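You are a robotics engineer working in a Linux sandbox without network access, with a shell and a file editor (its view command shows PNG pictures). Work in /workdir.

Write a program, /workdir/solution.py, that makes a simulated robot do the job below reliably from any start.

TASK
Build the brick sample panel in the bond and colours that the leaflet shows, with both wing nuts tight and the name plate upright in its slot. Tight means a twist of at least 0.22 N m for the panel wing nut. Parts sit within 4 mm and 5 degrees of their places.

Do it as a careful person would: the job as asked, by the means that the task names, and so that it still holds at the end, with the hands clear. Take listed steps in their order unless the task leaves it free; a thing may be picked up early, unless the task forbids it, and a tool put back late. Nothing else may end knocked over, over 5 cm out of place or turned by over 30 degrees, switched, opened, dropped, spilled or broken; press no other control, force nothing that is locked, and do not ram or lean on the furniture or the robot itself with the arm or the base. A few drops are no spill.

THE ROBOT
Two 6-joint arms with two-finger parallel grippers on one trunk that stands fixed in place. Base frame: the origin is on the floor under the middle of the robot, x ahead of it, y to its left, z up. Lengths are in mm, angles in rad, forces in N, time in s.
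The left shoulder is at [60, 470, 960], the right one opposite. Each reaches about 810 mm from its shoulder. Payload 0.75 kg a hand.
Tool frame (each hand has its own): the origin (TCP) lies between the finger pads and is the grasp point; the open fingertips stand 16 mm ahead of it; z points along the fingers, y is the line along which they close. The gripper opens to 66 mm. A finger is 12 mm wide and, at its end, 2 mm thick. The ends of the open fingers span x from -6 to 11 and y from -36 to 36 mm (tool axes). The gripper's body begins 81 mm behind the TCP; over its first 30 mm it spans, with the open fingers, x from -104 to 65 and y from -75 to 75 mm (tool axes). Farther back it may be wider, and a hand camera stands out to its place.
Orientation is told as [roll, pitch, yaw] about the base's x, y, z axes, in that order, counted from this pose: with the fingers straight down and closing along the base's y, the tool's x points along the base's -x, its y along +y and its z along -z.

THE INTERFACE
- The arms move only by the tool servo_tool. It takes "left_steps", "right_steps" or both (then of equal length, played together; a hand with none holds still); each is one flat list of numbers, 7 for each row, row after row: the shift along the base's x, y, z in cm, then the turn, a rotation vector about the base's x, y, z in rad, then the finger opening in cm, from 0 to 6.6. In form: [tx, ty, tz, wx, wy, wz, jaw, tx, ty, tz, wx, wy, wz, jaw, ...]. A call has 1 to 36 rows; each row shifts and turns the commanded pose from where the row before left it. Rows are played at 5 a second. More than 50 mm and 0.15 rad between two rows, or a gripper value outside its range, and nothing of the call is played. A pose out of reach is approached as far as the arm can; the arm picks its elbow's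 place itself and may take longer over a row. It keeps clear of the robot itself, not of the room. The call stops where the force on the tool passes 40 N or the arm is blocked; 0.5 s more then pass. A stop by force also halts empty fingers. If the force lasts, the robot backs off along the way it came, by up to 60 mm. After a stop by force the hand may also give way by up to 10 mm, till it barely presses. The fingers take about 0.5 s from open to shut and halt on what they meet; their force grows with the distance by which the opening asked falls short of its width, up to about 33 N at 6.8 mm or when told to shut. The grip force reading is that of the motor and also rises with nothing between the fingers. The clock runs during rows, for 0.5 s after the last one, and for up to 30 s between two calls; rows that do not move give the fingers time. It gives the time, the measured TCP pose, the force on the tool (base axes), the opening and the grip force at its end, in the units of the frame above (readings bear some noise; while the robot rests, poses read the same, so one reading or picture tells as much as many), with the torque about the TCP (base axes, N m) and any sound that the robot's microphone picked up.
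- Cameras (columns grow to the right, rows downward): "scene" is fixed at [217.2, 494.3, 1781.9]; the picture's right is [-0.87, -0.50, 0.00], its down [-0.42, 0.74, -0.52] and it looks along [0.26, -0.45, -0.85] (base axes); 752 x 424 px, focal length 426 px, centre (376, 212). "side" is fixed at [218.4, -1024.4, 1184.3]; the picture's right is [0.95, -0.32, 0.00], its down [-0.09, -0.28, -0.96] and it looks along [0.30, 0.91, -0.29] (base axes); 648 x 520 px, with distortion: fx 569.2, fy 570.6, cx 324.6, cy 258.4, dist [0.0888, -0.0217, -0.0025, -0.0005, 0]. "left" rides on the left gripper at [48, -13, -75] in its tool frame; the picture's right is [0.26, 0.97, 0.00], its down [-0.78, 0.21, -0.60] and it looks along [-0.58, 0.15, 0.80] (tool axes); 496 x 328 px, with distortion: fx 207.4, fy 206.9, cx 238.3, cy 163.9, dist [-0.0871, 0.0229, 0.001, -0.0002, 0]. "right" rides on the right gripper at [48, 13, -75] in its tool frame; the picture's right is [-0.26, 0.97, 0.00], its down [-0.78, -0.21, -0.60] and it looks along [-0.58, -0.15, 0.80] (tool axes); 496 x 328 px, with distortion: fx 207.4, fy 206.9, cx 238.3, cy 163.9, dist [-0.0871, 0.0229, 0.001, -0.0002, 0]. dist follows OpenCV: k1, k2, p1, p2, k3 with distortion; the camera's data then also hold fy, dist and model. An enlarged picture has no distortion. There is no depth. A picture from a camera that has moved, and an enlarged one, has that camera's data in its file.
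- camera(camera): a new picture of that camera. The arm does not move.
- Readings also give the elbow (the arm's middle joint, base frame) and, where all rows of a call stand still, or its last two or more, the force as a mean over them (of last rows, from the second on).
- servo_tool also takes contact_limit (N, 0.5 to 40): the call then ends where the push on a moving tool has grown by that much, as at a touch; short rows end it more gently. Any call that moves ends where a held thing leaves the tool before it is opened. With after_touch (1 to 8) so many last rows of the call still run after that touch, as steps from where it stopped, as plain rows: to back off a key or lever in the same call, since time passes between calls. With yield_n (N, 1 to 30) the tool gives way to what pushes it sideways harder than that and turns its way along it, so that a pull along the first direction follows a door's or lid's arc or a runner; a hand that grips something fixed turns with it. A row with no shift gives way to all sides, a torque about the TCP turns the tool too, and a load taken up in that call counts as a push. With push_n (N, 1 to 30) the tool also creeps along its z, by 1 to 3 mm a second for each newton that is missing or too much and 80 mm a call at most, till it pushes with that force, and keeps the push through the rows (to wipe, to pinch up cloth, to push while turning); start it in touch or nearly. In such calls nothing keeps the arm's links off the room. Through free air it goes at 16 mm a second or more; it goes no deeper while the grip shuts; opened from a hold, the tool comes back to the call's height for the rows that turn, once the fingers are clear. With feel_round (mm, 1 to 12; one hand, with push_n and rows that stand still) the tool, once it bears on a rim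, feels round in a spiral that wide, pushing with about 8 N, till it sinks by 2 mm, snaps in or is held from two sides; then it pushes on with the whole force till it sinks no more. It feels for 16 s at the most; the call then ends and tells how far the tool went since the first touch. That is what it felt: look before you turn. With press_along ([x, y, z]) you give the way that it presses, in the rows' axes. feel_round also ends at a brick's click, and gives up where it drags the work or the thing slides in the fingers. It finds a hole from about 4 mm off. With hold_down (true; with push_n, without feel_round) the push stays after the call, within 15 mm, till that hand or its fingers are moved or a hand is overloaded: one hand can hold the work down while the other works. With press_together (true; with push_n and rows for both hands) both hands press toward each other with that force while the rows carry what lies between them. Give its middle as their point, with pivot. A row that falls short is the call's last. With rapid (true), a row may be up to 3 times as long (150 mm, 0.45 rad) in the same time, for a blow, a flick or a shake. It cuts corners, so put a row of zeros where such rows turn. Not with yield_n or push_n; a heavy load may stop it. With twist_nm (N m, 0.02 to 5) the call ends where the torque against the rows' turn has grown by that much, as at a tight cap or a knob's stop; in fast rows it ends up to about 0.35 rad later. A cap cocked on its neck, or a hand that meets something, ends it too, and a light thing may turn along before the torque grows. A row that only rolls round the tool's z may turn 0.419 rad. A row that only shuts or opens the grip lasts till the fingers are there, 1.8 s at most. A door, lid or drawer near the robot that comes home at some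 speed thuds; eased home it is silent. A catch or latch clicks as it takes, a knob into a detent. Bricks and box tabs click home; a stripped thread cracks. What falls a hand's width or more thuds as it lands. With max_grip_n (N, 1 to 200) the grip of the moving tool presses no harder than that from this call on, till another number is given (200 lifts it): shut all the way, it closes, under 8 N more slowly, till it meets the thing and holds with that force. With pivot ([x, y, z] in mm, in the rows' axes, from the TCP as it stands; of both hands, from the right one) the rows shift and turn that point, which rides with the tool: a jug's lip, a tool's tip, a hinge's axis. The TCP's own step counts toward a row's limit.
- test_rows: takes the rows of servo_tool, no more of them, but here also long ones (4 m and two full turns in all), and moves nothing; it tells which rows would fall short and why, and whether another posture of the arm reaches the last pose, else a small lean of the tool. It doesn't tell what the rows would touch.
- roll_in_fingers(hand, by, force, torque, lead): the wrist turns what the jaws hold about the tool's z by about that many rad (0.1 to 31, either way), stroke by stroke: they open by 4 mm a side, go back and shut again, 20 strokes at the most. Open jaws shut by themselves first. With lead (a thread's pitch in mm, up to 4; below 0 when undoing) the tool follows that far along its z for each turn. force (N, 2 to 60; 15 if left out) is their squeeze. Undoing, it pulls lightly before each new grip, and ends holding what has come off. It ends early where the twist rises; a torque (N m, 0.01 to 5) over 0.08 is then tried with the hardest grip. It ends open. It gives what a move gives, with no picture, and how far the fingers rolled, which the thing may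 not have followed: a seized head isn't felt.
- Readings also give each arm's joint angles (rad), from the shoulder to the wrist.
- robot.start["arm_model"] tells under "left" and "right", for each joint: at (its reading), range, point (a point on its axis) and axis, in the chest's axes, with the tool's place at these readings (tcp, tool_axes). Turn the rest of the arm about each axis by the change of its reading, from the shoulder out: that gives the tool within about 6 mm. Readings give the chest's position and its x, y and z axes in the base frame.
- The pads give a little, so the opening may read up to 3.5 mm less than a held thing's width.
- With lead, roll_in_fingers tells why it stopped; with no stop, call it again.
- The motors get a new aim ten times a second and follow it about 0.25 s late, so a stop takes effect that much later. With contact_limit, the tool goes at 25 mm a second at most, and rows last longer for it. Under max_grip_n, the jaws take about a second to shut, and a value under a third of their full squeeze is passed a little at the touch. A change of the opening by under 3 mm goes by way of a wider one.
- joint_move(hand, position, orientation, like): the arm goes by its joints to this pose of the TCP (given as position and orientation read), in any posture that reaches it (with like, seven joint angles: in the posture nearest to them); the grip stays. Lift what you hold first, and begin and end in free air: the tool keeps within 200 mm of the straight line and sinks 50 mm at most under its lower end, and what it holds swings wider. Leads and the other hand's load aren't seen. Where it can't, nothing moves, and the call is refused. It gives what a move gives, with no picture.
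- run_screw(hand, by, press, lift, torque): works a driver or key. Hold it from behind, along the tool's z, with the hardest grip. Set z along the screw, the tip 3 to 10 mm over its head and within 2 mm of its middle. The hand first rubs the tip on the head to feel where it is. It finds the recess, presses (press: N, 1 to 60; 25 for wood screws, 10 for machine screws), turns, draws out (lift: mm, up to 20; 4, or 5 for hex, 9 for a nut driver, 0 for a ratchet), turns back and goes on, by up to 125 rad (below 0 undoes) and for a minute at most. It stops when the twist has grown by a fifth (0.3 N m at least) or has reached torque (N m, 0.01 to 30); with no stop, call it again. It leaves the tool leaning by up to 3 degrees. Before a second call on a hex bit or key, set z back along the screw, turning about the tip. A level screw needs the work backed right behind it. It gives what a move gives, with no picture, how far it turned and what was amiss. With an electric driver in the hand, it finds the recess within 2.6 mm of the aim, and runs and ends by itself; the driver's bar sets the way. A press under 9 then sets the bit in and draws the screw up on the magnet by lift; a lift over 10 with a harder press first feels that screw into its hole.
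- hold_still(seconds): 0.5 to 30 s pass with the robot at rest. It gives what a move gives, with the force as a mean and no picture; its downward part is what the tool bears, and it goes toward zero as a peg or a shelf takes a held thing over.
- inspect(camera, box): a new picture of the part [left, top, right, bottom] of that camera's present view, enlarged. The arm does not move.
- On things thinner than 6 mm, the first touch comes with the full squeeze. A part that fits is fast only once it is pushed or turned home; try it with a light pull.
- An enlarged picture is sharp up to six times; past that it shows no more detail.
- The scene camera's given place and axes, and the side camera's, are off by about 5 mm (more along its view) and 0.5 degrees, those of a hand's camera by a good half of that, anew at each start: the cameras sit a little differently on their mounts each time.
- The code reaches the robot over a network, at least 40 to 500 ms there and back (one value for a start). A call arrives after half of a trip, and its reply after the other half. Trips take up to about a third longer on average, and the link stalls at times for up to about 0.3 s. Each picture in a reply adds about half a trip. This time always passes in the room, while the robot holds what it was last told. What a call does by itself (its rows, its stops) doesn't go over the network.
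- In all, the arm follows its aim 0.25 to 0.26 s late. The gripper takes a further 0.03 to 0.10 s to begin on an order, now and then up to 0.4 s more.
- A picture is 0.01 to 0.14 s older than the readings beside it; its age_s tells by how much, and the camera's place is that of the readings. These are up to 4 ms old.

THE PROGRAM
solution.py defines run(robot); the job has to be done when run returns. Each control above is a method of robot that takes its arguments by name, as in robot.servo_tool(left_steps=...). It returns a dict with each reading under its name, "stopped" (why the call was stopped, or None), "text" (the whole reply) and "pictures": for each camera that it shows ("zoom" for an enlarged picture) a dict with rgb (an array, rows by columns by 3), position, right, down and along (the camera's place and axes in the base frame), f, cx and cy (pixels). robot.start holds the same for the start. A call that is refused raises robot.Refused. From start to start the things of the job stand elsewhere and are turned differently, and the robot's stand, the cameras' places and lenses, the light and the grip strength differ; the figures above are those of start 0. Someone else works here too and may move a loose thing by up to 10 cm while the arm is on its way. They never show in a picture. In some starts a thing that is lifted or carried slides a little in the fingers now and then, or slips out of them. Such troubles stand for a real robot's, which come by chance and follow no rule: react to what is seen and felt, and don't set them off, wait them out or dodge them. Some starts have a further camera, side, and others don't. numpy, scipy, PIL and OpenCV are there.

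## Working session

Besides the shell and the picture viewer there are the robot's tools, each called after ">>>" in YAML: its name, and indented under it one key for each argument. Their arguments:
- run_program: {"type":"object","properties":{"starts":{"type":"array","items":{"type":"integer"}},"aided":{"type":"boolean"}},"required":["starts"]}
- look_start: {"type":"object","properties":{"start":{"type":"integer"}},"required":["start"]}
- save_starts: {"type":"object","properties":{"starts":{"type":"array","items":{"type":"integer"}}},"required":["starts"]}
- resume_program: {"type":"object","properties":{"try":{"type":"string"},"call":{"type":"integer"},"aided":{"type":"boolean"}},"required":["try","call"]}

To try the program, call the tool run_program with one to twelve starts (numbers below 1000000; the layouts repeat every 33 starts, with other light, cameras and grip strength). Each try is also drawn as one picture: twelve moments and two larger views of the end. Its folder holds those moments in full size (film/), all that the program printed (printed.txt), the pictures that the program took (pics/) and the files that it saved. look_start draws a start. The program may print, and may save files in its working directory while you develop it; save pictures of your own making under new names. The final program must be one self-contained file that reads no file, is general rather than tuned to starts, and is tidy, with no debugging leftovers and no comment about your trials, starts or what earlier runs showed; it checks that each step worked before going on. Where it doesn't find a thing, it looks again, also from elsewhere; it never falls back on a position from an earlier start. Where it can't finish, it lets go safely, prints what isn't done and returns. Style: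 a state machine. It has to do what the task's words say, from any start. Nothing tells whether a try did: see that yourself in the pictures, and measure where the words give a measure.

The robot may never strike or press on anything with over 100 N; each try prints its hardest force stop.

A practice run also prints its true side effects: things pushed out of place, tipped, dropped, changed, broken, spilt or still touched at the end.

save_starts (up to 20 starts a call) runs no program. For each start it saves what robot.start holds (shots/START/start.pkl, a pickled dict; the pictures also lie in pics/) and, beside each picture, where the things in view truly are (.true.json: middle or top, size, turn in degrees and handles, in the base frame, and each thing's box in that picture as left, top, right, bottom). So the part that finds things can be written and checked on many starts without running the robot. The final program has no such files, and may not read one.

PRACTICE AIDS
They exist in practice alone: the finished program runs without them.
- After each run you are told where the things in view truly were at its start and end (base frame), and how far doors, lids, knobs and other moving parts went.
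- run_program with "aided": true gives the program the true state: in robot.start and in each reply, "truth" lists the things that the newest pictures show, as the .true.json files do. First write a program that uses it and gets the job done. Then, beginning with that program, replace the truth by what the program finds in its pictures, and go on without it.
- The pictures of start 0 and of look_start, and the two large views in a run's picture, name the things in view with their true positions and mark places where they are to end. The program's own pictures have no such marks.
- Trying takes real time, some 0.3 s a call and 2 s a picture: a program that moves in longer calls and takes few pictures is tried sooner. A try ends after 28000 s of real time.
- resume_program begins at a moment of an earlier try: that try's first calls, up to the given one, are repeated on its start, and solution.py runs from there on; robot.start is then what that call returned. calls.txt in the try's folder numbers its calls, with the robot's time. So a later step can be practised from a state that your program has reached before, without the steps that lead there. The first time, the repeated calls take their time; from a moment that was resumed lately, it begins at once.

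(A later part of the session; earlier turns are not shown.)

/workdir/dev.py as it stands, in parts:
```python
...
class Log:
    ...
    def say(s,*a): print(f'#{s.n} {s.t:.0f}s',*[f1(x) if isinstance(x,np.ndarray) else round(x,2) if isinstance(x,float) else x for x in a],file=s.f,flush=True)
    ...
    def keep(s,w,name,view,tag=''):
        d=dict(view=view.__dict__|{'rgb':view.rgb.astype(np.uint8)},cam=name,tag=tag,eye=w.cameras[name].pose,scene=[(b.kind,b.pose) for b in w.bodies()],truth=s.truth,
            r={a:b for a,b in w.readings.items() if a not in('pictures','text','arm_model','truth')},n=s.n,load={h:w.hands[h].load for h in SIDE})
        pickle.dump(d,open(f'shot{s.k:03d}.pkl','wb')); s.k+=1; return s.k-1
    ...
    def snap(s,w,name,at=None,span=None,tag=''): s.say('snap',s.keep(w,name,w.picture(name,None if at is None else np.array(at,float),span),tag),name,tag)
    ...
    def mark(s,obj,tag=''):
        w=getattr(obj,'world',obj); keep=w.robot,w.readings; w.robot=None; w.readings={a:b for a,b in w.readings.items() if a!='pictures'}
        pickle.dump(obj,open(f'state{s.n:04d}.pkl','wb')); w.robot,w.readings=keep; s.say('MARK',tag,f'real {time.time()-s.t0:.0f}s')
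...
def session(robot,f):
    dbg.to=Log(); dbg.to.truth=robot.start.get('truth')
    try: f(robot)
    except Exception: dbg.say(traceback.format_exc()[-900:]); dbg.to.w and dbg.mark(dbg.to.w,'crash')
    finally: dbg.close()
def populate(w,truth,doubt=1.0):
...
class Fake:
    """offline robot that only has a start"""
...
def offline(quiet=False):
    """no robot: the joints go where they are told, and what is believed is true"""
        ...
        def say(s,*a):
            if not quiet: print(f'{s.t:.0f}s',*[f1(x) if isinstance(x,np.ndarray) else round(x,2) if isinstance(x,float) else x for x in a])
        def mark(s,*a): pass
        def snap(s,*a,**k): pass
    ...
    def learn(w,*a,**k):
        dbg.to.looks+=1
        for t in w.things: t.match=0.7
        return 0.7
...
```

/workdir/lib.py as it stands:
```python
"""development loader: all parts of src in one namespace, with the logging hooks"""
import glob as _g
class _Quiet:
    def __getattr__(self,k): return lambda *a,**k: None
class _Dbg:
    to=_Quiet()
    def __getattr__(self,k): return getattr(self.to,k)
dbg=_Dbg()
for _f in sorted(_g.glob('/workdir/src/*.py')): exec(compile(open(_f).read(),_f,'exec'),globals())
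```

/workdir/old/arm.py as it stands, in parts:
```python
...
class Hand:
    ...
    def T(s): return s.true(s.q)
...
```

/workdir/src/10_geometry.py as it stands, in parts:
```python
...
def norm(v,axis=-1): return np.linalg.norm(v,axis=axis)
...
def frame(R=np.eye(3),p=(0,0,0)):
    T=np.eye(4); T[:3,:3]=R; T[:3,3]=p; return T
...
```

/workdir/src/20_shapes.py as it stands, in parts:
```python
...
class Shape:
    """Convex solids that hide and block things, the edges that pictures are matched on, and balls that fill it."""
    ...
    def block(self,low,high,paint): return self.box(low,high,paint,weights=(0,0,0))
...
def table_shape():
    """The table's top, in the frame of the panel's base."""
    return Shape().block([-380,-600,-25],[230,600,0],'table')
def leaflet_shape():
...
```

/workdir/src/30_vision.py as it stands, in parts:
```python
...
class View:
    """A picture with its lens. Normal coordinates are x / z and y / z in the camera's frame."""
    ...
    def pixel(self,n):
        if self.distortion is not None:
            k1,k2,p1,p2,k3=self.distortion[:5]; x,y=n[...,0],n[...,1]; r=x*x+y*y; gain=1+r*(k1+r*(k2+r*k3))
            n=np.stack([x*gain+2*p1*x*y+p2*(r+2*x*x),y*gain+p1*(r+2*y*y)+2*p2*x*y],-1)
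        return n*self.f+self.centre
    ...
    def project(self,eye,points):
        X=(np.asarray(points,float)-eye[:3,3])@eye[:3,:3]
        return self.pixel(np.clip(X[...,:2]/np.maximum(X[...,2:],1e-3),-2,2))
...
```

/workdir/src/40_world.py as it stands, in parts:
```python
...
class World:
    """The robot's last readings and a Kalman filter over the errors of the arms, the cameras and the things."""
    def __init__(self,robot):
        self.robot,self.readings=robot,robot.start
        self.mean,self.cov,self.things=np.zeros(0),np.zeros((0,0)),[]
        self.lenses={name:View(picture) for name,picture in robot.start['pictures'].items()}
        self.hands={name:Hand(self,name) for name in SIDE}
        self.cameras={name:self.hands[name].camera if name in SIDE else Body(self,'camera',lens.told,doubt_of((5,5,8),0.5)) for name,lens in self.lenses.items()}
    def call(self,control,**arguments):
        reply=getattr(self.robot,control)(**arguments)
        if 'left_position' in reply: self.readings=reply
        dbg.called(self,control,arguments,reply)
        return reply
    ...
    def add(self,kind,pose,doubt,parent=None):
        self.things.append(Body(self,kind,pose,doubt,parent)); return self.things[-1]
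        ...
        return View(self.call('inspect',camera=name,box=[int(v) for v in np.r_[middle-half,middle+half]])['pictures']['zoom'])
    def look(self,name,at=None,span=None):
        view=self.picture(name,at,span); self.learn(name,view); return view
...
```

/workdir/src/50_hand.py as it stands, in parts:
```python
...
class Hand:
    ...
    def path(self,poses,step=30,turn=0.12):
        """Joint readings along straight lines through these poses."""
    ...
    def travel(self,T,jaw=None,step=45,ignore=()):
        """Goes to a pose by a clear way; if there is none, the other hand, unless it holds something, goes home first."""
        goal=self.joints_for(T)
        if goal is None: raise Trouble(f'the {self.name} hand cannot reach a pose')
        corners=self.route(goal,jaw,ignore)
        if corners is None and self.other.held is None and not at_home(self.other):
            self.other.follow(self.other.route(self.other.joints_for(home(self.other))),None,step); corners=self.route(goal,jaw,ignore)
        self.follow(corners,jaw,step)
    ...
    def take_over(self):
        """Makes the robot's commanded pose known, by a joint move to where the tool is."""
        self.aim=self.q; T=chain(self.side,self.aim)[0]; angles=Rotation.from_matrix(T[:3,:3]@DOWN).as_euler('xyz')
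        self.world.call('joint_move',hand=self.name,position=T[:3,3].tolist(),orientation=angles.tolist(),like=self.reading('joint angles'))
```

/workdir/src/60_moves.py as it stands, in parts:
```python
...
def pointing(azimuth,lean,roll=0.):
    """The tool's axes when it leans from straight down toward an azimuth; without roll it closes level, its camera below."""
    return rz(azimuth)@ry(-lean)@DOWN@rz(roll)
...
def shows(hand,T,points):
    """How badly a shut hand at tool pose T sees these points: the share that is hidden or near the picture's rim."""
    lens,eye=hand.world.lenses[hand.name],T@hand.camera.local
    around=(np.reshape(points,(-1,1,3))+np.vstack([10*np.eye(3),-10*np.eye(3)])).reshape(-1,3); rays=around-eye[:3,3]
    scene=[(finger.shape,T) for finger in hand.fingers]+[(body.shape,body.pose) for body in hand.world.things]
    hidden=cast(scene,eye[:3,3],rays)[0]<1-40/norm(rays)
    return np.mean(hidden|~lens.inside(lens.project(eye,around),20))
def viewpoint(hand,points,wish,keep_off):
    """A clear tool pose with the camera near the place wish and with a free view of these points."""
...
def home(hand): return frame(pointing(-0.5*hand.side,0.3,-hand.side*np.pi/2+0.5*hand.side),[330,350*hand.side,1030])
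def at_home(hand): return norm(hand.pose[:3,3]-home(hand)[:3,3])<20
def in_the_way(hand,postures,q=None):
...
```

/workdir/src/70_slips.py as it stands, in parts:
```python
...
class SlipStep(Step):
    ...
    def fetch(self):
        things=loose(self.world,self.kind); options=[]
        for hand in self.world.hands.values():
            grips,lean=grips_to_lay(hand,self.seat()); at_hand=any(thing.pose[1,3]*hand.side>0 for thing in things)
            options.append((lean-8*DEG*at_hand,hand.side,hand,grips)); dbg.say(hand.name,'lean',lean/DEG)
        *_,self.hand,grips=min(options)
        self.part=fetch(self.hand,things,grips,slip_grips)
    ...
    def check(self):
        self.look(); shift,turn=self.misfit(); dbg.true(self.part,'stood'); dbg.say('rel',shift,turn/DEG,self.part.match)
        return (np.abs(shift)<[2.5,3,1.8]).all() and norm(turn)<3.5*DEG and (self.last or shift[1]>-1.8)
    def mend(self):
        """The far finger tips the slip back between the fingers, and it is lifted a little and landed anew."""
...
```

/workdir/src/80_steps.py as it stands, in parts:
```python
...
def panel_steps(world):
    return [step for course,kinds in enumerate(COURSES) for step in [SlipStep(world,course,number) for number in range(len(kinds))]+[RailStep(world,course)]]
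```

View /workdir/start0/pics/000_side.png

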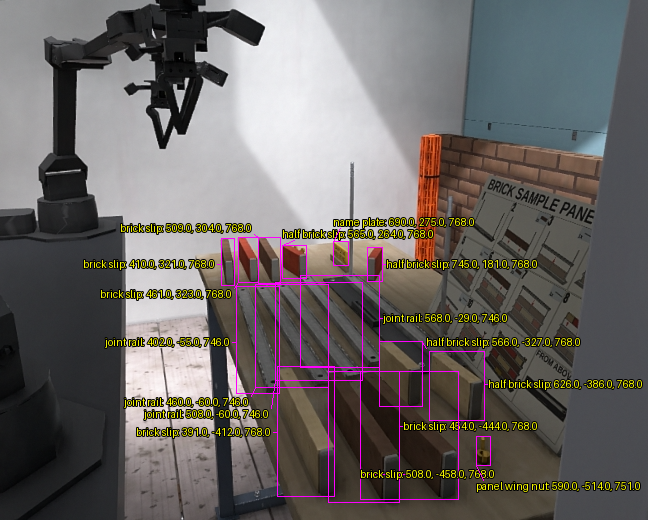

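```bash
cd /workdir && python3 - <<'E'
p='/workdir/src/40_world.py'; s=open(p).read()
s=s.replace('''    def look(self,name,at=None,span=None):''','''    def mosaic(self,corners,grain):
        """The scene camera's view of the space within these corners, pieced together from enlarged pictures, at grain mm a pixel."""
        lens,eye=self.lenses['scene'],self.cameras['scene'].pose; pixels=lens.project(eye,corners)
        low,high=np.clip([pixels.min(0),pixels.max(0)],0,lens.size).astype(int)
        zoom=np.clip(norm(np.mean(corners,0)-eye[:3,3])/lens.f[1]/grain,1,6); tile=(lens.size/zoom).astype(int)
        whole=View(dict(self.robot.start['pictures']['scene'],dist=None,rgb=np.zeros((*((high-low)*zoom).astype(int)[::-1],3)),
            f=lens.f[0]*zoom,fy=lens.f[0]*zoom,cx=(lens.centre[0]+0.5-low[0])*zoom,cy=(lens.centre[1]+0.5-low[1])*zoom))
        for corner in itertools.product(*(range(a,b,size-4) for a,b,size in zip(low,high,tile))):
            corner=np.clip(np.array(corner)-2,0,lens.size-tile)
            part=View(self.call('inspect',camera='scene',box=[int(v) for v in np.r_[corner,corner+tile]])['pictures']['zoom'])
            scale=whole.f/part.f; warp=np.column_stack([np.diag(scale),whole.centre-scale*part.centre])
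            cv2.warpAffine(part.rgb,warp,whole.size.tolist(),whole.rgb,cv2.INTER_LINEAR,cv2.BORDER_TRANSPARENT)
        return whole
    def look(self,name,at=None,span=None):''')
open(p,'w').write(s)
p='/workdir/src/20_shapes.py'; s=open(p).read()
s=s.replace("""    return Shape().block([-380,-600,-25],[230,600,0],'table')""","""    return Shape().block([-380,-600,-25],[230,600,0],'table')""")
s=s.replace("""        'limb':""","""        'platform':lambda:Shape().block([-300,-700,800],[170,700,900],'black'),'limb':""")
open(p,'w').write(s)
p='/workdir/src/40_world.py'; s=open(p).read()
s=s.replace("""        self.hands={name""","""        self.add('platform',np.eye(4),None)
        self.hands={name""")
open(p,'w').write(s)
p='/workdir/src/60_moves.py'; s=open(p).read()
s=s.replace("def at_home(hand)","""def parked(hand):
    \"\"\"A pose in which the arm hides none of the table from the scene camera.\"\"\"
    return frame(pointing(-0.8*hand.side,1.,0.6*hand.side),[185,170*hand.side,1035])
def at_home(hand)""")
open(p,'w').write(s)
E
cat > solution.py <<'E'
import sys; sys.path.insert(0,'/workdir')
from dev import *
def run(robot): session(robot,test)
def test(robot):
    w=World(robot); truth=[]
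    for h in w.hands.values(): w.learn(h.name,w.lenses[h.name],h.fingers); h.take_over()
    L,R=w.hands.values()
    for h in (R,L): h.travel(parked(h),0)
    dbg.mark(w,'parked')
    dbg.keep(w,'scene',w.mosaic(list(itertools.product((320,820),(-570,520),(740,800))),1.3),'mosaic')
    dbg.snap(w,'scene',tag='whole'); truth=list(robot.start['truth']); seen=[]
    for h,spots in ((L,[(480,300),(660,300)]),(R,[(500,-420),(560,-100)])):
        for x,y in spots:
            c=np.array([x,y,760.]); h.travel(viewpoint(h,c+[[a,b,0] for a in (-150,0,150) for b in (-110,110)],[min(x-130,420),y*0.9,1150],[]),0); dbg.snap(w,h.name,tag='over')
        if h is L: h.travel(home(h))
    populate(w,truth)
    for i,n in ((1,'scene'),(5,'right')): pass
    w.look('scene'); w.look('right'); w.look('left'); dbg.mark(w,'known')
    for step in panel_steps(w)[:2]:
        dbg.say('STEP',step.name); step.fetch(); step.fit(); ok=step.check()
        if not ok: step.mend(); ok=step.check()
        if not ok: return
    w.look('scene')
E
cat > t3.py <<'E'
from dev import *
offline()
for n in (0,4):
    r=Fake(n); w=World(r); L,R=w.hands.values()
    for h in (R,L): h.travel(parked(h),0); print(h.q)
    for h,spots in ((L,[(480,300),(660,300)]),(R,[(500,-420),(560,-100)])):
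        for x,y in spots:
            c=np.array([x,y,760.]); P=c+[[a,b,0] for a in (-150,0,150) for b in (-110,110)]; T=viewpoint(h,P,[min(x-130,420),y*0.9,1150],[]); h.travel(T,0); print(T[:3,3],T[:3,2],h.q,shows(h,T,P),dbg.to.t)
        if h is L: h.travel(home(h))
for n in range(20): 
    r=Fake(n); print(n,len(r.truth),len(r.start.get('truth',[])),end='; ')
E
python3 t3.py
```

```text
[ 1.53 -0.54  2.47 -1.1   0.68  0.84]
[ 1.53 -0.54  2.47 -1.1   0.68  0.84]
[ 401.84  303.2  1099.65] [ 0.72 -0.19 -0.67] [ 0.58 -0.4   2.06 -0.38  0.71  2.07] 0.19444444444444445 12.7
[ 505.93  282.94 1104.3 ] [ 0.79 -0.16 -0.59] [ 0.49 -0.1   1.81 -0.45  0.56  2.04] 0.027777777777777776 14.2
[ 426.64 -383.49 1082.55] [ 0.21 -0.42 -0.88] [ 0.48  0.02  1.55 -0.49  1.58 -0.28] 0.3333333333333333 19.8
[ 477.14  -73.79 1105.52] [ 0.41  0.29 -0.86] [ 0.79  0.45  0.87 -0.1   1.3   1.28] 0.16666666666666666 23.1
[ 1.53 -0.54  2.47 -1.1   0.68  0.84]
[ 1.53 -0.54  2.47 -1.1   0.68  0.84]
[ 401.84  303.2  1099.65] [ 0.72 -0.19 -0.67] [ 0.58 -0.4   2.06 -0.38  0.71  2.07] 0.19444444444444445 35.800000000000004
[ 505.93  282.94 1104.3 ] [ 0.79 -0.16 -0.59] [ 0.49 -0.1   1.81 -0.45  0.56  2.04] 0.027777777777777776 37.300000000000004
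[ 426.64 -383.49 1082.55] [ 0.21 -0.42 -0.88] [ 0.48  0.02  1.55 -0.49  1.58 -0.28] 0.3333333333333333 42.900000000000006
[ 477.14  -73.79 1105.52] [ 0.41  0.29 -0.86] [ 0.79  0.45  0.87 -0.1   1.3   1.28] 0.16666666666666666 46.2
0 16 0; 1 16 0; 2 16 0; 3 16 0; 4 16 0; 5 16 0; 6 16 0; 7 16 0; 8 16 0; 9 16 0; 10 16 0; 11 16 0; 12 16 0; 13 16 0; 14 16 0; 15 16 0; 16 16 0; 17 16 0; 18 16 0; 19 16 0; 
```

>>> run_program:
  starts: [1,4,5,6,8,9,11,12,14,17]
  aided: true

```text
start 1: the program ran to its end; ended at 109 s after 80 calls; force stops 0; side effects: none; picture: runs/042_start1/film.png
truly, at the start (base frame, mm): brick slip middle [394.0, 313.0, 768.0], turned -88.0 degrees; brick slip middle [469.0, -415.0, 768.0], turned -84.0 degrees; joint rail middle [386.0, -41.0, 746.0], turned -88.0 degrees; half brick slip middle [584.0, 260.0, 768.0], turned -79.0 degrees; brick slip middle [399.0, -427.0, 768.0], turned -78.0 degrees; half brick slip middle [657.0, 253.0, 768.0], turned -97.0 degrees; joint rail middle [448.0, -20.0, 746.0], turned -88.0 degrees; brick slip middle [524.0, 291.0, 768.0], turned -90.0 degrees; brick slip middle [527.0, -464.0, 768.0], turned -88.0 degrees; joint rail middle [513.0, -68.0, 746.0], turned -93.0 degrees; half brick slip middle [580.0, -348.0, 768.0], turned -96.0 degrees; brick slip middle [480.0, 347.0, 768.0], turned -89.0 degrees; half brick slip middle [645.0, -385.0, 768.0], turned -97.0 degrees; joint rail middle [583.0, -47.0, 746.0], turned -90.0 degrees; name plate middle [690.0, 275.0, 768.0], turned -90.0 degrees; panel wing nut middle [644.0, -506.0, 751.0], turned -119.0 degrees
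truly, at the end (base frame, mm): brick slip middle [671.0, 43.0, 782.0], turned -90.0 degrees; brick slip middle [671.0, -162.0, 782.0], turned -90.0 degrees; joint rail middle [386.0, -41.0, 746.0], turned -88.0 degrees; half brick slip middle [584.0, 260.0, 768.0], turned -79.0 degrees; brick slip middle [399.0, -427.0, 768.0], turned -78.0 degrees; half brick slip middle [657.0, 253.0, 768.0], turned -97.0 degrees; joint rail middle [448.0, -20.0, 746.0], turned -88.0 degrees; brick slip middle [524.0, 291.0, 768.0], turned -90.0 degrees; brick slip middle [527.0, -464.0, 768.0], turned -88.0 degrees; joint rail middle [513.0, -68.0, 746.0], turned -93.0 degrees; half brick slip middle [580.0, -348.0, 768.0], turned -96.0 degrees; brick slip middle [480.0, 347.0, 768.0], turned -89.0 degrees; half brick slip middle [645.0, -385.0, 768.0], turned -97.0 degrees; joint rail middle [583.0, -47.0, 746.0], turned -90.0 degrees; name plate middle [690.0, 275.0, 768.0], turned -90.0 degrees; panel wing nut middle [644.0, -506.0, 751.0], turned -119.0 degrees

start 4: the program ran to its end; ended at 93 s after 70 calls; force stops 0; side effects: none; picture: runs/042_start4/film.png
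truly, at the start (base frame, mm): brick slip middle [420.0, 295.0, 768.0], turned -89.0 degrees; brick slip middle [467.0, -445.0, 768.0], turned -96.0 degrees; joint rail middle [398.0, -52.0, 746.0], turned -89.0 degrees; half brick slip middle [591.0, 249.0, 768.0], turned -86.0 degrees; brick slip middle [397.0, -408.0, 768.0], turned -89.0 degrees; half brick slip middle [754.0, 235.0, 768.0], turned -68.0 degrees; joint rail middle [454.0, -89.0, 746.0], turned -91.0 degrees; brick slip middle [508.0, 342.0, 768.0], turned -90.0 degrees; brick slip middle [520.0, -415.0, 768.0], turned -90.0 degrees; joint rail middle [516.0, -40.0, 746.0], turned -92.0 degrees; half brick slip middle [581.0, -385.0, 768.0], turned -92.0 degrees; brick slip middle [467.0, 327.0, 768.0], turned -90.0 degrees; half brick slip middle [650.0, -396.0, 768.0], turned -103.0 degrees; joint rail middle [588.0, -92.0, 746.0], turned -91.0 degrees; name plate middle [690.0, 275.0, 768.0], turned -90.0 degrees; panel wing nut middle [654.0, -494.0, 751.0], turned -116.0 degrees
truly, at the end (base frame, mm): brick slip middle [671.0, 43.0, 782.0], turned -90.0 degrees; brick slip middle [670.0, -163.0, 782.0], turned -90.0 degrees; joint rail middle [398.0, -52.0, 746.0], turned -89.0 degrees; half brick slip middle [591.0, 249.0, 768.0], turned -86.0 degrees; brick slip middle [397.0, -408.0, 768.0], turned -89.0 degrees; half brick slip middle [754.0, 235.0, 768.0], turned -68.0 degrees; joint rail middle [454.0, -89.0, 746.0], turned -91.0 degrees; brick slip middle [508.0, 342.0, 768.0], turned -90.0 degrees; brick slip middle [520.0, -415.0, 768.0], turned -90.0 degrees; joint rail middle [516.0, -40.0, 746.0], turned -92.0 degrees; half brick slip middle [581.0, -385.0, 768.0],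 turned -92.0 degrees; brick slip middle [467.0, 327.0, 768.0], turned -90.0 degrees; half brick slip middle [650.0, -396.0, 768.0], turned -103.0 degrees; joint rail middle [588.0, -92.0, 746.0], turned -91.0 degrees; name plate middle [690.0, 275.0, 768.0], turned -90.0 degrees; panel wing nut middle [654.0, -494.0, 751.0], turned -116.0 degrees

start 5: the program ran to its end; ended at 116 s after 74 calls; force stops 0; side effects: none; picture: runs/042_start5/film.png
truly, at the start (base frame, mm): brick slip middle [353.0, 342.0, 768.0], turned -83.0 degrees; brick slip middle [432.0, -385.0, 768.0], turned -91.0 degrees; joint rail middle [350.0, 1.0, 746.0], turned -88.0 degrees; half brick slip middle [537.0, 303.0, 768.0], turned -92.0 degrees; brick slip middle [358.0, -388.0, 768.0], turned -81.0 degrees; half brick slip middle [594.0, 298.0, 768.0], turned -83.0 degrees; joint rail middle [412.0, 14.0, 746.0], turned -89.0 degrees; brick slip middle [470.0, 344.0, 768.0], turned -93.0 degrees; brick slip middle [473.0, -402.0, 768.0], turned -92.0 degrees; joint rail middle [466.0, -32.0, 746.0], turned -91.0 degrees; half brick slip middle [539.0, -317.0, 768.0], turned -92.0 degrees; brick slip middle [410.0, 390.0, 768.0], turned -88.0 degrees; half brick slip middle [597.0, -332.0, 768.0], turned -105.0 degrees; joint rail middle [528.0, -23.0, 746.0], turned -93.0 degrees; name plate middle [640.0, 325.0, 768.0], turned -90.0 degrees; panel wing nut middle [547.0, -470.0, 751.0], turned -108.0 degrees
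truly, at the end (base frame, mm): brick slip middle [620.0, 93.0, 782.0], turned -90.0 degrees; brick slip middle [432.0, -385.0, 768.0], turned -91.0 degrees; joint rail middle [350.0, 1.0, 746.0], turned -88.0 degrees; half brick slip middle [537.0, 303.0, 768.0], turned -92.0 degrees; brick slip middle [358.0, -388.0, 768.0], turned -81.0 degrees; half brick slip middle [594.0, 298.0, 768.0], turned -83.0 degrees; joint rail middle [412.0, 14.0, 746.0], turned -89.0 degrees; brick slip middle [470.0, 344.0, 768.0], turned -93.0 degrees; brick slip middle [620.0, -113.0, 782.0], turned -90.0 degrees; joint rail middle [466.0, -32.0, 746.0], turned -91.0 degrees; half brick slip middle [539.0, -317.0, 768.0], turned -92.0 degrees; brick slip middle [410.0, 390.0, 768.0], turned -88.0 degrees; half brick slip middle [597.0, -332.0, 768.0], turned -105.0 degrees; joint rail middle [528.0, -23.0, 746.0], turned -93.0 degrees; name plate middle [640.0, 325.0, 768.0], turned -90.0 degrees; panel wing nut middle [547.0, -470.0, 751.0], turned -108.0 degrees

start 6: the program ran to its end; ended at 123 s after 72 calls; force stops 0; side effects: none; picture: runs/042_start6/film.png
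truly, at the start (base frame, mm): brick slip middle [354.0, 350.0, 768.0], turned -92.0 degrees; brick slip middle [415.0, -368.0, 768.0], turned -89.0 degrees; joint rail middle [347.0, -78.0, 746.0], turned -87.0 degrees; half brick slip middle [541.0, 322.0, 768.0], turned -91.0 degrees; brick slip middle [364.0, -420.0, 768.0], turned -90.0 degrees; half brick slip middle [684.0, 206.0, 768.0], turned -75.0 degrees; joint rail middle [413.0, -14.0, 746.0], turned -91.0 degrees; brick slip middle [484.0, 402.0, 768.0], turned -89.0 degrees; brick slip middle [472.0, -391.0, 768.0], turned -91.0 degrees; joint rail middle [464.0, 5.0, 746.0], turned -89.0 degrees; half brick slip middle [518.0, -340.0, 768.0], turned -96.0 degrees; brick slip middle [439.0, 397.0, 768.0], turned -93.0 degrees; half brick slip middle [570.0, -308.0, 768.0], turned -82.0 degrees; joint rail middle [512.0, -42.0, 746.0], turned -90.0 degrees; name plate middle [640.0, 325.0, 768.0], turned -90.0 degrees; panel wing nut middle [523.0, -464.0, 751.0], turned -116.0 degrees
truly, at the end (base frame, mm): brick slip middle [621.0, 93.0, 782.0], turned -90.0 degrees; brick slip middle [620.0, -113.0, 782.0], turned -90.0 degrees; joint rail middle [347.0, -78.0, 746.0], turned -87.0 degrees; half brick slip middle [541.0, 322.0, 768.0], turned -91.0 degrees; brick slip middle [364.0, -420.0, 768.0], turned -90.0 degrees; half brick slip middle [684.0, 206.0, 768.0], turned -75.0 degrees; joint rail middle [413.0, -14.0, 746.0], turned -91.0 degrees; brick slip middle [484.0, 402.0, 768.0], turned -89.0 degrees; brick slip middle [472.0, -391.0, 768.0], turned -91.0 degrees; joint rail middle [464.0, 5.0, 746.0], turned -89.0 degrees; half brick slip middle [518.0, -340.0, 768.0], turned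 -96.0 degrees; brick slip middle [439.0, 397.0, 768.0], turned -93.0 degrees; half brick slip middle [570.0, -308.0, 768.0], turned -82.0 degrees; joint rail middle [512.0, -42.0, 746.0], turned -90.0 degrees; name plate middle [640.0, 325.0, 768.0], turned -90.0 degrees; panel wing nut middle [523.0, -464.0, 751.0], turned -116.0 degrees

start 8: the program ran to its end; ended at 96 s after 74 calls; force stops 0; side effects: none; picture: runs/042_start8/film.png
truly, at the start (base frame, mm): brick slip middle [359.0, 383.0, 768.0], turned -82.0 degrees; brick slip middle [407.0, -360.0, 768.0], turned -89.0 degrees; joint rail middle [344.0, 14.0, 746.0], turned -91.0 degrees; half brick slip middle [521.0, 305.0, 768.0], turned -90.0 degrees; brick slip middle [359.0, -379.0, 768.0], turned -93.0 degrees; half brick slip middle [711.0, 185.0, 768.0], turned -96.0 degrees; joint rail middle [404.0, -5.0, 746.0], turned -88.0 degrees; brick slip middle [478.0, 353.0, 768.0], turned -93.0 degrees; brick slip middle [458.0, -357.0, 768.0], turned -87.0 degrees; joint rail middle [462.0, 1.0, 746.0], turned -91.0 degrees; half brick slip middle [503.0, -320.0, 768.0], turned -88.0 degrees; brick slip middle [413.0, 341.0, 768.0], turned -92.0 degrees; half brick slip middle [601.0, -327.0, 768.0], turned -100.0 degrees; joint rail middle [513.0, -5.0, 746.0], turned -89.0 degrees; name plate middle [640.0, 325.0, 768.0], turned -90.0 degrees; panel wing nut middle [586.0, -452.0, 751.0], turned -51.0 degrees
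truly, at the end (base frame, mm): brick slip middle [620.0, 92.0, 782.0], turned -90.0 degrees; brick slip middle [620.0, -113.0, 782.0], turned -90.0 degrees; joint rail middle [344.0, 14.0, 746.0], turned -91.0 degrees; half brick slip middle [521.0, 305.0, 768.0], turned -90.0 degrees; brick slip middle [359.0, -379.0, 768.0], turned -93.0 degrees; half brick slip middle [711.0, 185.0, 768.0], turned -96.0 degrees; joint rail middle [404.0, -5.0, 746.0], turned -88.0 degrees; brick slip middle [478.0, 353.0, 768.0], turned -93.0 degrees; brick slip middle [458.0, -357.0, 768.0], turned -87.0 degrees; joint rail middle [462.0, 1.0, 746.0], turned -91.0 degrees; half brick slip middle [503.0, -320.0, 768.0], turned -88.0 degrees; brick slip middle [413.0, 341.0, 768.0], turned -92.0 degrees; half brick slip middle [601.0, -327.0, 768.0], turned -100.0 degrees; joint rail middle [513.0, -5.0, 746.0], turned -89.0 degrees; name plate middle [640.0, 325.0, 768.0], turned -90.0 degrees; panel wing nut middle [586.0, -452.0, 751.0], turned -51.0 degrees

start 9: the program ran to its end; ended at 103 s after 74 calls; force stops 0; side effects: none; picture: runs/042_start9/film.png
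truly, at the start (base frame, mm): brick slip middle [366.0, 401.0, 768.0], turned -87.0 degrees; brick slip middle [419.0, -396.0, 768.0], turned -82.0 degrees; joint rail middle [351.0, 47.0, 746.0], turned -91.0 degrees; half brick slip middle [525.0, 315.0, 768.0], turned -90.0 degrees; brick slip middle [330.0, -381.0, 768.0], turned -89.0 degrees; half brick slip middle [602.0, 290.0, 768.0], turned -93.0 degrees; joint rail middle [411.0, -13.0, 746.0], turned -89.0 degrees; brick slip middle [487.0, 338.0, 768.0], turned -91.0 degrees; brick slip middle [472.0, -361.0, 768.0], turned -90.0 degrees; joint rail middle [468.0, -7.0, 746.0], turned -89.0 degrees; half brick slip middle [534.0, -333.0, 768.0], turned -88.0 degrees; brick slip middle [436.0, 379.0, 768.0], turned -82.0 degrees; half brick slip middle [585.0, -340.0, 768.0], turned -95.0 degrees; joint rail middle [542.0, 13.0, 746.0], turned -91.0 degrees; name plate middle [640.0, 325.0, 768.0], turned -90.0 degrees; panel wing nut middle [614.0, -434.0, 751.0], turned -105.0 degrees
truly, at the end (base frame, mm): brick slip middle [620.0, 93.0, 782.0], turned -90.0 degrees; brick slip middle [620.0, -113.0, 782.0], turned -90.0 degrees; joint rail middle [351.0, 47.0, 746.0], turned -91.0 degrees; half brick slip middle [525.0, 315.0, 768.0], turned -90.0 degrees; brick slip middle [330.0, -381.0, 768.0], turned -89.0 degrees; half brick slip middle [602.0, 290.0, 768.0], turned -93.0 degrees; joint rail middle [411.0, -13.0, 746.0], turned -89.0 degrees; brick slip middle [487.0, 338.0, 768.0], turned -91.0 degrees; brick slip middle [472.0, -361.0, 768.0], turned -90.0 degrees; joint rail middle [468.0, -7.0, 746.0], turned -89.0 degrees; half brick slip middle [534.0, -333.0, 768.0], turned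 -88.0 degrees; brick slip middle [436.0, 379.0, 768.0], turned -82.0 degrees; half brick slip middle [585.0, -340.0, 768.0], turned -95.0 degrees; joint rail middle [542.0, 13.0, 746.0], turned -91.0 degrees; name plate middle [640.0, 325.0, 768.0], turned -90.0 degrees; panel wing nut middle [614.0, -434.0, 751.0], turned -105.0 degrees

start 11: the program ran to its end; ended at 104 s after 77 calls; force stops 0; side effects: none; picture: runs/042_start11/film.png
truly, at the start (base frame, mm): brick slip middle [334.0, 334.0, 768.0], turned -94.0 degrees; brick slip middle [423.0, -355.0, 768.0], turned -93.0 degrees; joint rail middle [348.0, -9.0, 746.0], turned -85.0 degrees; half brick slip middle [521.0, 324.0, 768.0], turned -89.0 degrees; brick slip middle [343.0, -398.0, 768.0], turned -82.0 degrees; half brick slip middle [686.0, 293.0, 768.0], turned -75.0 degrees; joint rail middle [421.0, 0.0, 746.0], turned -90.0 degrees; brick slip middle [472.0, 369.0, 768.0], turned -94.0 degrees; brick slip middle [470.0, -372.0, 768.0], turned -94.0 degrees; joint rail middle [464.0, -10.0, 746.0], turned -90.0 degrees; half brick slip middle [531.0, -336.0, 768.0], turned -95.0 degrees; brick slip middle [411.0, 384.0, 768.0], turned -83.0 degrees; half brick slip middle [584.0, -328.0, 768.0], turned -79.0 degrees; joint rail middle [525.0, -33.0, 746.0], turned -88.0 degrees; name plate middle [640.0, 325.0, 768.0], turned -90.0 degrees; panel wing nut middle [579.0, -468.0, 751.0], turned -95.0 degrees
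truly, at the end (base frame, mm): brick slip middle [620.0, 93.0, 782.0], turned -90.0 degrees; brick slip middle [620.0, -113.0, 782.0], turned -90.0 degrees; joint rail middle [348.0, -9.0, 746.0], turned -85.0 degrees; half brick slip middle [521.0, 324.0, 768.0], turned -89.0 degrees; brick slip middle [343.0, -398.0, 768.0], turned -82.0 degrees; half brick slip middle [686.0, 293.0, 768.0], turned -75.0 degrees; joint rail middle [421.0, 0.0, 746.0], turned -90.0 degrees; brick slip middle [472.0, 369.0, 768.0], turned -94.0 degrees; brick slip middle [470.0, -372.0, 768.0], turned -94.0 degrees; joint rail middle [464.0, -10.0, 746.0], turned -90.0 degrees; half brick slip middle [531.0, -336.0, 768.0], turned -95.0 degrees; brick slip middle [411.0, 384.0, 768.0], turned -83.0 degrees; half brick slip middle [584.0, -328.0, 768.0], turned -79.0 degrees; joint rail middle [525.0, -33.0, 746.0], turned -88.0 degrees; name plate middle [640.0, 325.0, 768.0], turned -90.0 degrees; panel wing nut middle [579.0, -468.0, 751.0], turned -95.0 degrees

start 12: the program ran to its end; ended at 118 s after 68 calls; force stops 0; side effects: none; picture: runs/042_start12/film.png
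truly, at the start (base frame, mm): brick slip middle [354.0, 334.0, 768.0], turned -92.0 degrees; brick slip middle [416.0, -390.0, 768.0], turned -91.0 degrees; joint rail middle [347.0, -12.0, 746.0], turned -89.0 degrees; half brick slip middle [541.0, 295.0, 768.0], turned -88.0 degrees; brick slip middle [364.0, -391.0, 768.0], turned -88.0 degrees; half brick slip middle [696.0, 270.0, 768.0], turned -127.0 degrees; joint rail middle [401.0, -49.0, 746.0], turned -91.0 degrees; brick slip middle [471.0, 394.0, 768.0], turned -86.0 degrees; brick slip middle [474.0, -366.0, 768.0], turned -84.0 degrees; joint rail middle [459.0, -7.0, 746.0], turned -90.0 degrees; half brick slip middle [522.0, -326.0, 768.0], turned -88.0 degrees; brick slip middle [406.0, 347.0, 768.0], turned -91.0 degrees; half brick slip middle [612.0, -347.0, 768.0], turned -127.0 degrees; joint rail middle [540.0, 3.0, 746.0], turned -89.0 degrees; name plate middle [640.0, 325.0, 768.0], turned -90.0 degrees; panel wing nut middle [530.0, -429.0, 751.0], turned -105.0 degrees
truly, at the end (base frame, mm): brick slip middle [620.0, 93.0, 782.0], turned -90.0 degrees; brick slip middle [620.0, -113.0, 782.0], turned -90.0 degrees; joint rail middle [347.0, -12.0, 746.0], turned -89.0 degrees; half brick slip middle [541.0, 295.0, 768.0], turned -88.0 degrees; brick slip middle [364.0, -391.0, 768.0], turned -88.0 degrees; half brick slip middle [696.0, 270.0, 768.0], turned -127.0 degrees; joint rail middle [401.0, -49.0, 746.0], turned -91.0 degrees; brick slip middle [471.0, 394.0, 768.0], turned -86.0 degrees; brick slip middle [474.0, -366.0, 768.0], turned -84.0 degrees; joint rail middle [459.0, -7.0, 746.0], turned -90.0 degrees; half brick slip middle [522.0, -326.0, 768.0], turned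 -88.0 degrees; brick slip middle [406.0, 347.0, 768.0], turned -91.0 degrees; half brick slip middle [612.0, -347.0, 768.0], turned -127.0 degrees; joint rail middle [540.0, 3.0, 746.0], turned -89.0 degrees; name plate middle [640.0, 325.0, 768.0], turned -90.0 degrees; panel wing nut middle [530.0, -429.0, 751.0], turned -105.0 degrees

start 14: the program ran to its end; ended at 101 s after 75 calls; force stops 0; side effects: none; picture: runs/042_start14/film.png
truly, at the start (base frame, mm): brick slip middle [335.0, 387.0, 768.0], turned -94.0 degrees; brick slip middle [420.0, -372.0, 768.0], turned -91.0 degrees; joint rail middle [354.0, -23.0, 746.0], turned -91.0 degrees; half brick slip middle [520.0, 302.0, 768.0], turned -94.0 degrees; brick slip middle [357.0, -379.0, 768.0], turned -97.0 degrees; half brick slip middle [575.0, 321.0, 768.0], turned -72.0 degrees; joint rail middle [407.0, -13.0, 746.0], turned -91.0 degrees; brick slip middle [472.0, 341.0, 768.0], turned -92.0 degrees; brick slip middle [470.0, -365.0, 768.0], turned -90.0 degrees; joint rail middle [465.0, -14.0, 746.0], turned -91.0 degrees; half brick slip middle [518.0, -339.0, 768.0], turned -101.0 degrees; brick slip middle [415.0, 394.0, 768.0], turned -100.0 degrees; half brick slip middle [578.0, -324.0, 768.0], turned -71.0 degrees; joint rail middle [537.0, 5.0, 746.0], turned -91.0 degrees; name plate middle [640.0, 325.0, 768.0], turned -90.0 degrees; panel wing nut middle [525.0, -432.0, 751.0], turned -66.0 degrees
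truly, at the end (base frame, mm): brick slip middle [620.0, 92.0, 782.0], turned -90.0 degrees; brick slip middle [620.0, -113.0, 782.0], turned -90.0 degrees; joint rail middle [354.0, -23.0, 746.0], turned -91.0 degrees; half brick slip middle [520.0, 302.0, 768.0], turned -94.0 degrees; brick slip middle [357.0, -379.0, 768.0], turned -97.0 degrees; half brick slip middle [575.0, 321.0, 768.0], turned -72.0 degrees; joint rail middle [407.0, -13.0, 746.0], turned -91.0 degrees; brick slip middle [472.0, 341.0, 768.0], turned -92.0 degrees; brick slip middle [470.0, -365.0, 768.0], turned -90.0 degrees; joint rail middle [465.0, -14.0, 746.0], turned -91.0 degrees; half brick slip middle [518.0, -339.0, 768.0], turned -101.0 degrees; brick slip middle [415.0, 394.0, 768.0], turned -100.0 degrees; half brick slip middle [578.0, -324.0, 768.0], turned -71.0 degrees; joint rail middle [537.0, 5.0, 746.0], turned -91.0 degrees; name plate middle [640.0, 325.0, 768.0], turned -90.0 degrees; panel wing nut middle [525.0, -432.0, 751.0], turned -66.0 degrees

start 17: the program ran to its end; ended at 112 s after 78 calls; force stops 0; side effects: none; picture: runs/042_start17/film.png
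truly, at the start (base frame, mm): brick slip middle [400.0, 305.0, 768.0], turned -81.0 degrees; brick slip middle [460.0, -411.0, 768.0], turned -93.0 degrees; joint rail middle [398.0, -75.0, 746.0], turned -93.0 degrees; half brick slip middle [586.0, 243.0, 768.0], turned -90.0 degrees; brick slip middle [414.0, -418.0, 768.0], turned -90.0 degrees; half brick slip middle [759.0, 215.0, 768.0], turned -125.0 degrees; joint rail middle [460.0, -60.0, 746.0], turned -90.0 degrees; brick slip middle [525.0, 335.0, 768.0], turned -86.0 degrees; brick slip middle [518.0, -404.0, 768.0], turned -84.0 degrees; joint rail middle [513.0, -62.0, 746.0], turned -90.0 degrees; half brick slip middle [581.0, -358.0, 768.0], turned -97.0 degrees; brick slip middle [453.0, 324.0, 768.0], turned -90.0 degrees; half brick slip middle [647.0, -394.0, 768.0], turned -76.0 degrees; joint rail middle [585.0, -51.0, 746.0], turned -91.0 degrees; name plate middle [690.0, 275.0, 768.0], turned -90.0 degrees; panel wing nut middle [628.0, -522.0, 751.0], turned -67.0 degrees
truly, at the end (base frame, mm): brick slip middle [671.0, 42.0, 782.0], turned -90.0 degrees; brick slip middle [670.0, -163.0, 782.0], turned -90.0 degrees; joint rail middle [398.0, -75.0, 746.0], turned -93.0 degrees; half brick slip middle [586.0, 243.0, 768.0], turned -90.0 degrees; brick slip middle [414.0, -418.0, 768.0], turned -90.0 degrees; half brick slip middle [759.0, 215.0, 768.0], turned -125.0 degrees; joint rail middle [460.0, -60.0, 746.0], turned -90.0 degrees; brick slip middle [525.0, 335.0, 768.0], turned -86.0 degrees; brick slip middle [518.0, -404.0, 768.0], turned -84.0 degrees; joint rail middle [513.0, -62.0, 746.0], turned -90.0 degrees; half brick slip middle [581.0, -358.0, 768.0],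 turned -97.0 degrees; brick slip middle [453.0, 324.0, 768.0], turned -90.0 degrees; half brick slip middle [647.0, -394.0, 768.0], turned -76.0 degrees; joint rail middle [585.0, -51.0, 746.0], turned -91.0 degrees; name plate middle [690.0, 275.0, 768.0], turned -90.0 degrees; panel wing nut middle [628.0, -522.0, 751.0], turned -67.0 degrees
```

```bash
cd /workdir; ls; wc -l src/*.py dev.py lib.py; ls runs | tail -15; cat lg
```

```text
__pycache__
dev.py
f1.txt
fork.py
fr.py
kp.py
lg
lib.py
mont.py
off.py
old
pics
rec.py
runs
shots
show.py
sol_panel.py
solution.py
src
start0
t1.py
t2.py
t3.py
t4.py
v
   19 src/00_head.py
   70 src/10_geometry.py
  141 src/20_shapes.py
  137 src/30_vision.py
  125 src/40_world.py
  225 src/50_hand.py
   48 src/60_moves.py
  131 src/65_handling.py
   12 src/68_step.py
  115 src/70_slips.py
   56 src/72_rails.py
   15 src/76_nuts.py
    3 src/80_steps.py
  112 dev.py
    9 lib.py
 1218 total
037_start0
038_start0
039_start0
040_start0
041_start0
042_start1
042_start11
042_start12
042_start14
042_start17
042_start4
042_start5
042_start6
042_start8
042_start9
#!/bin/bash
d=$(ls -d /workdir/runs/* | tail -${2:-1} | head -1); echo $d; grep -vE "${1:-^$}" $d/log.txt | cut -c1-${3:-210}
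```

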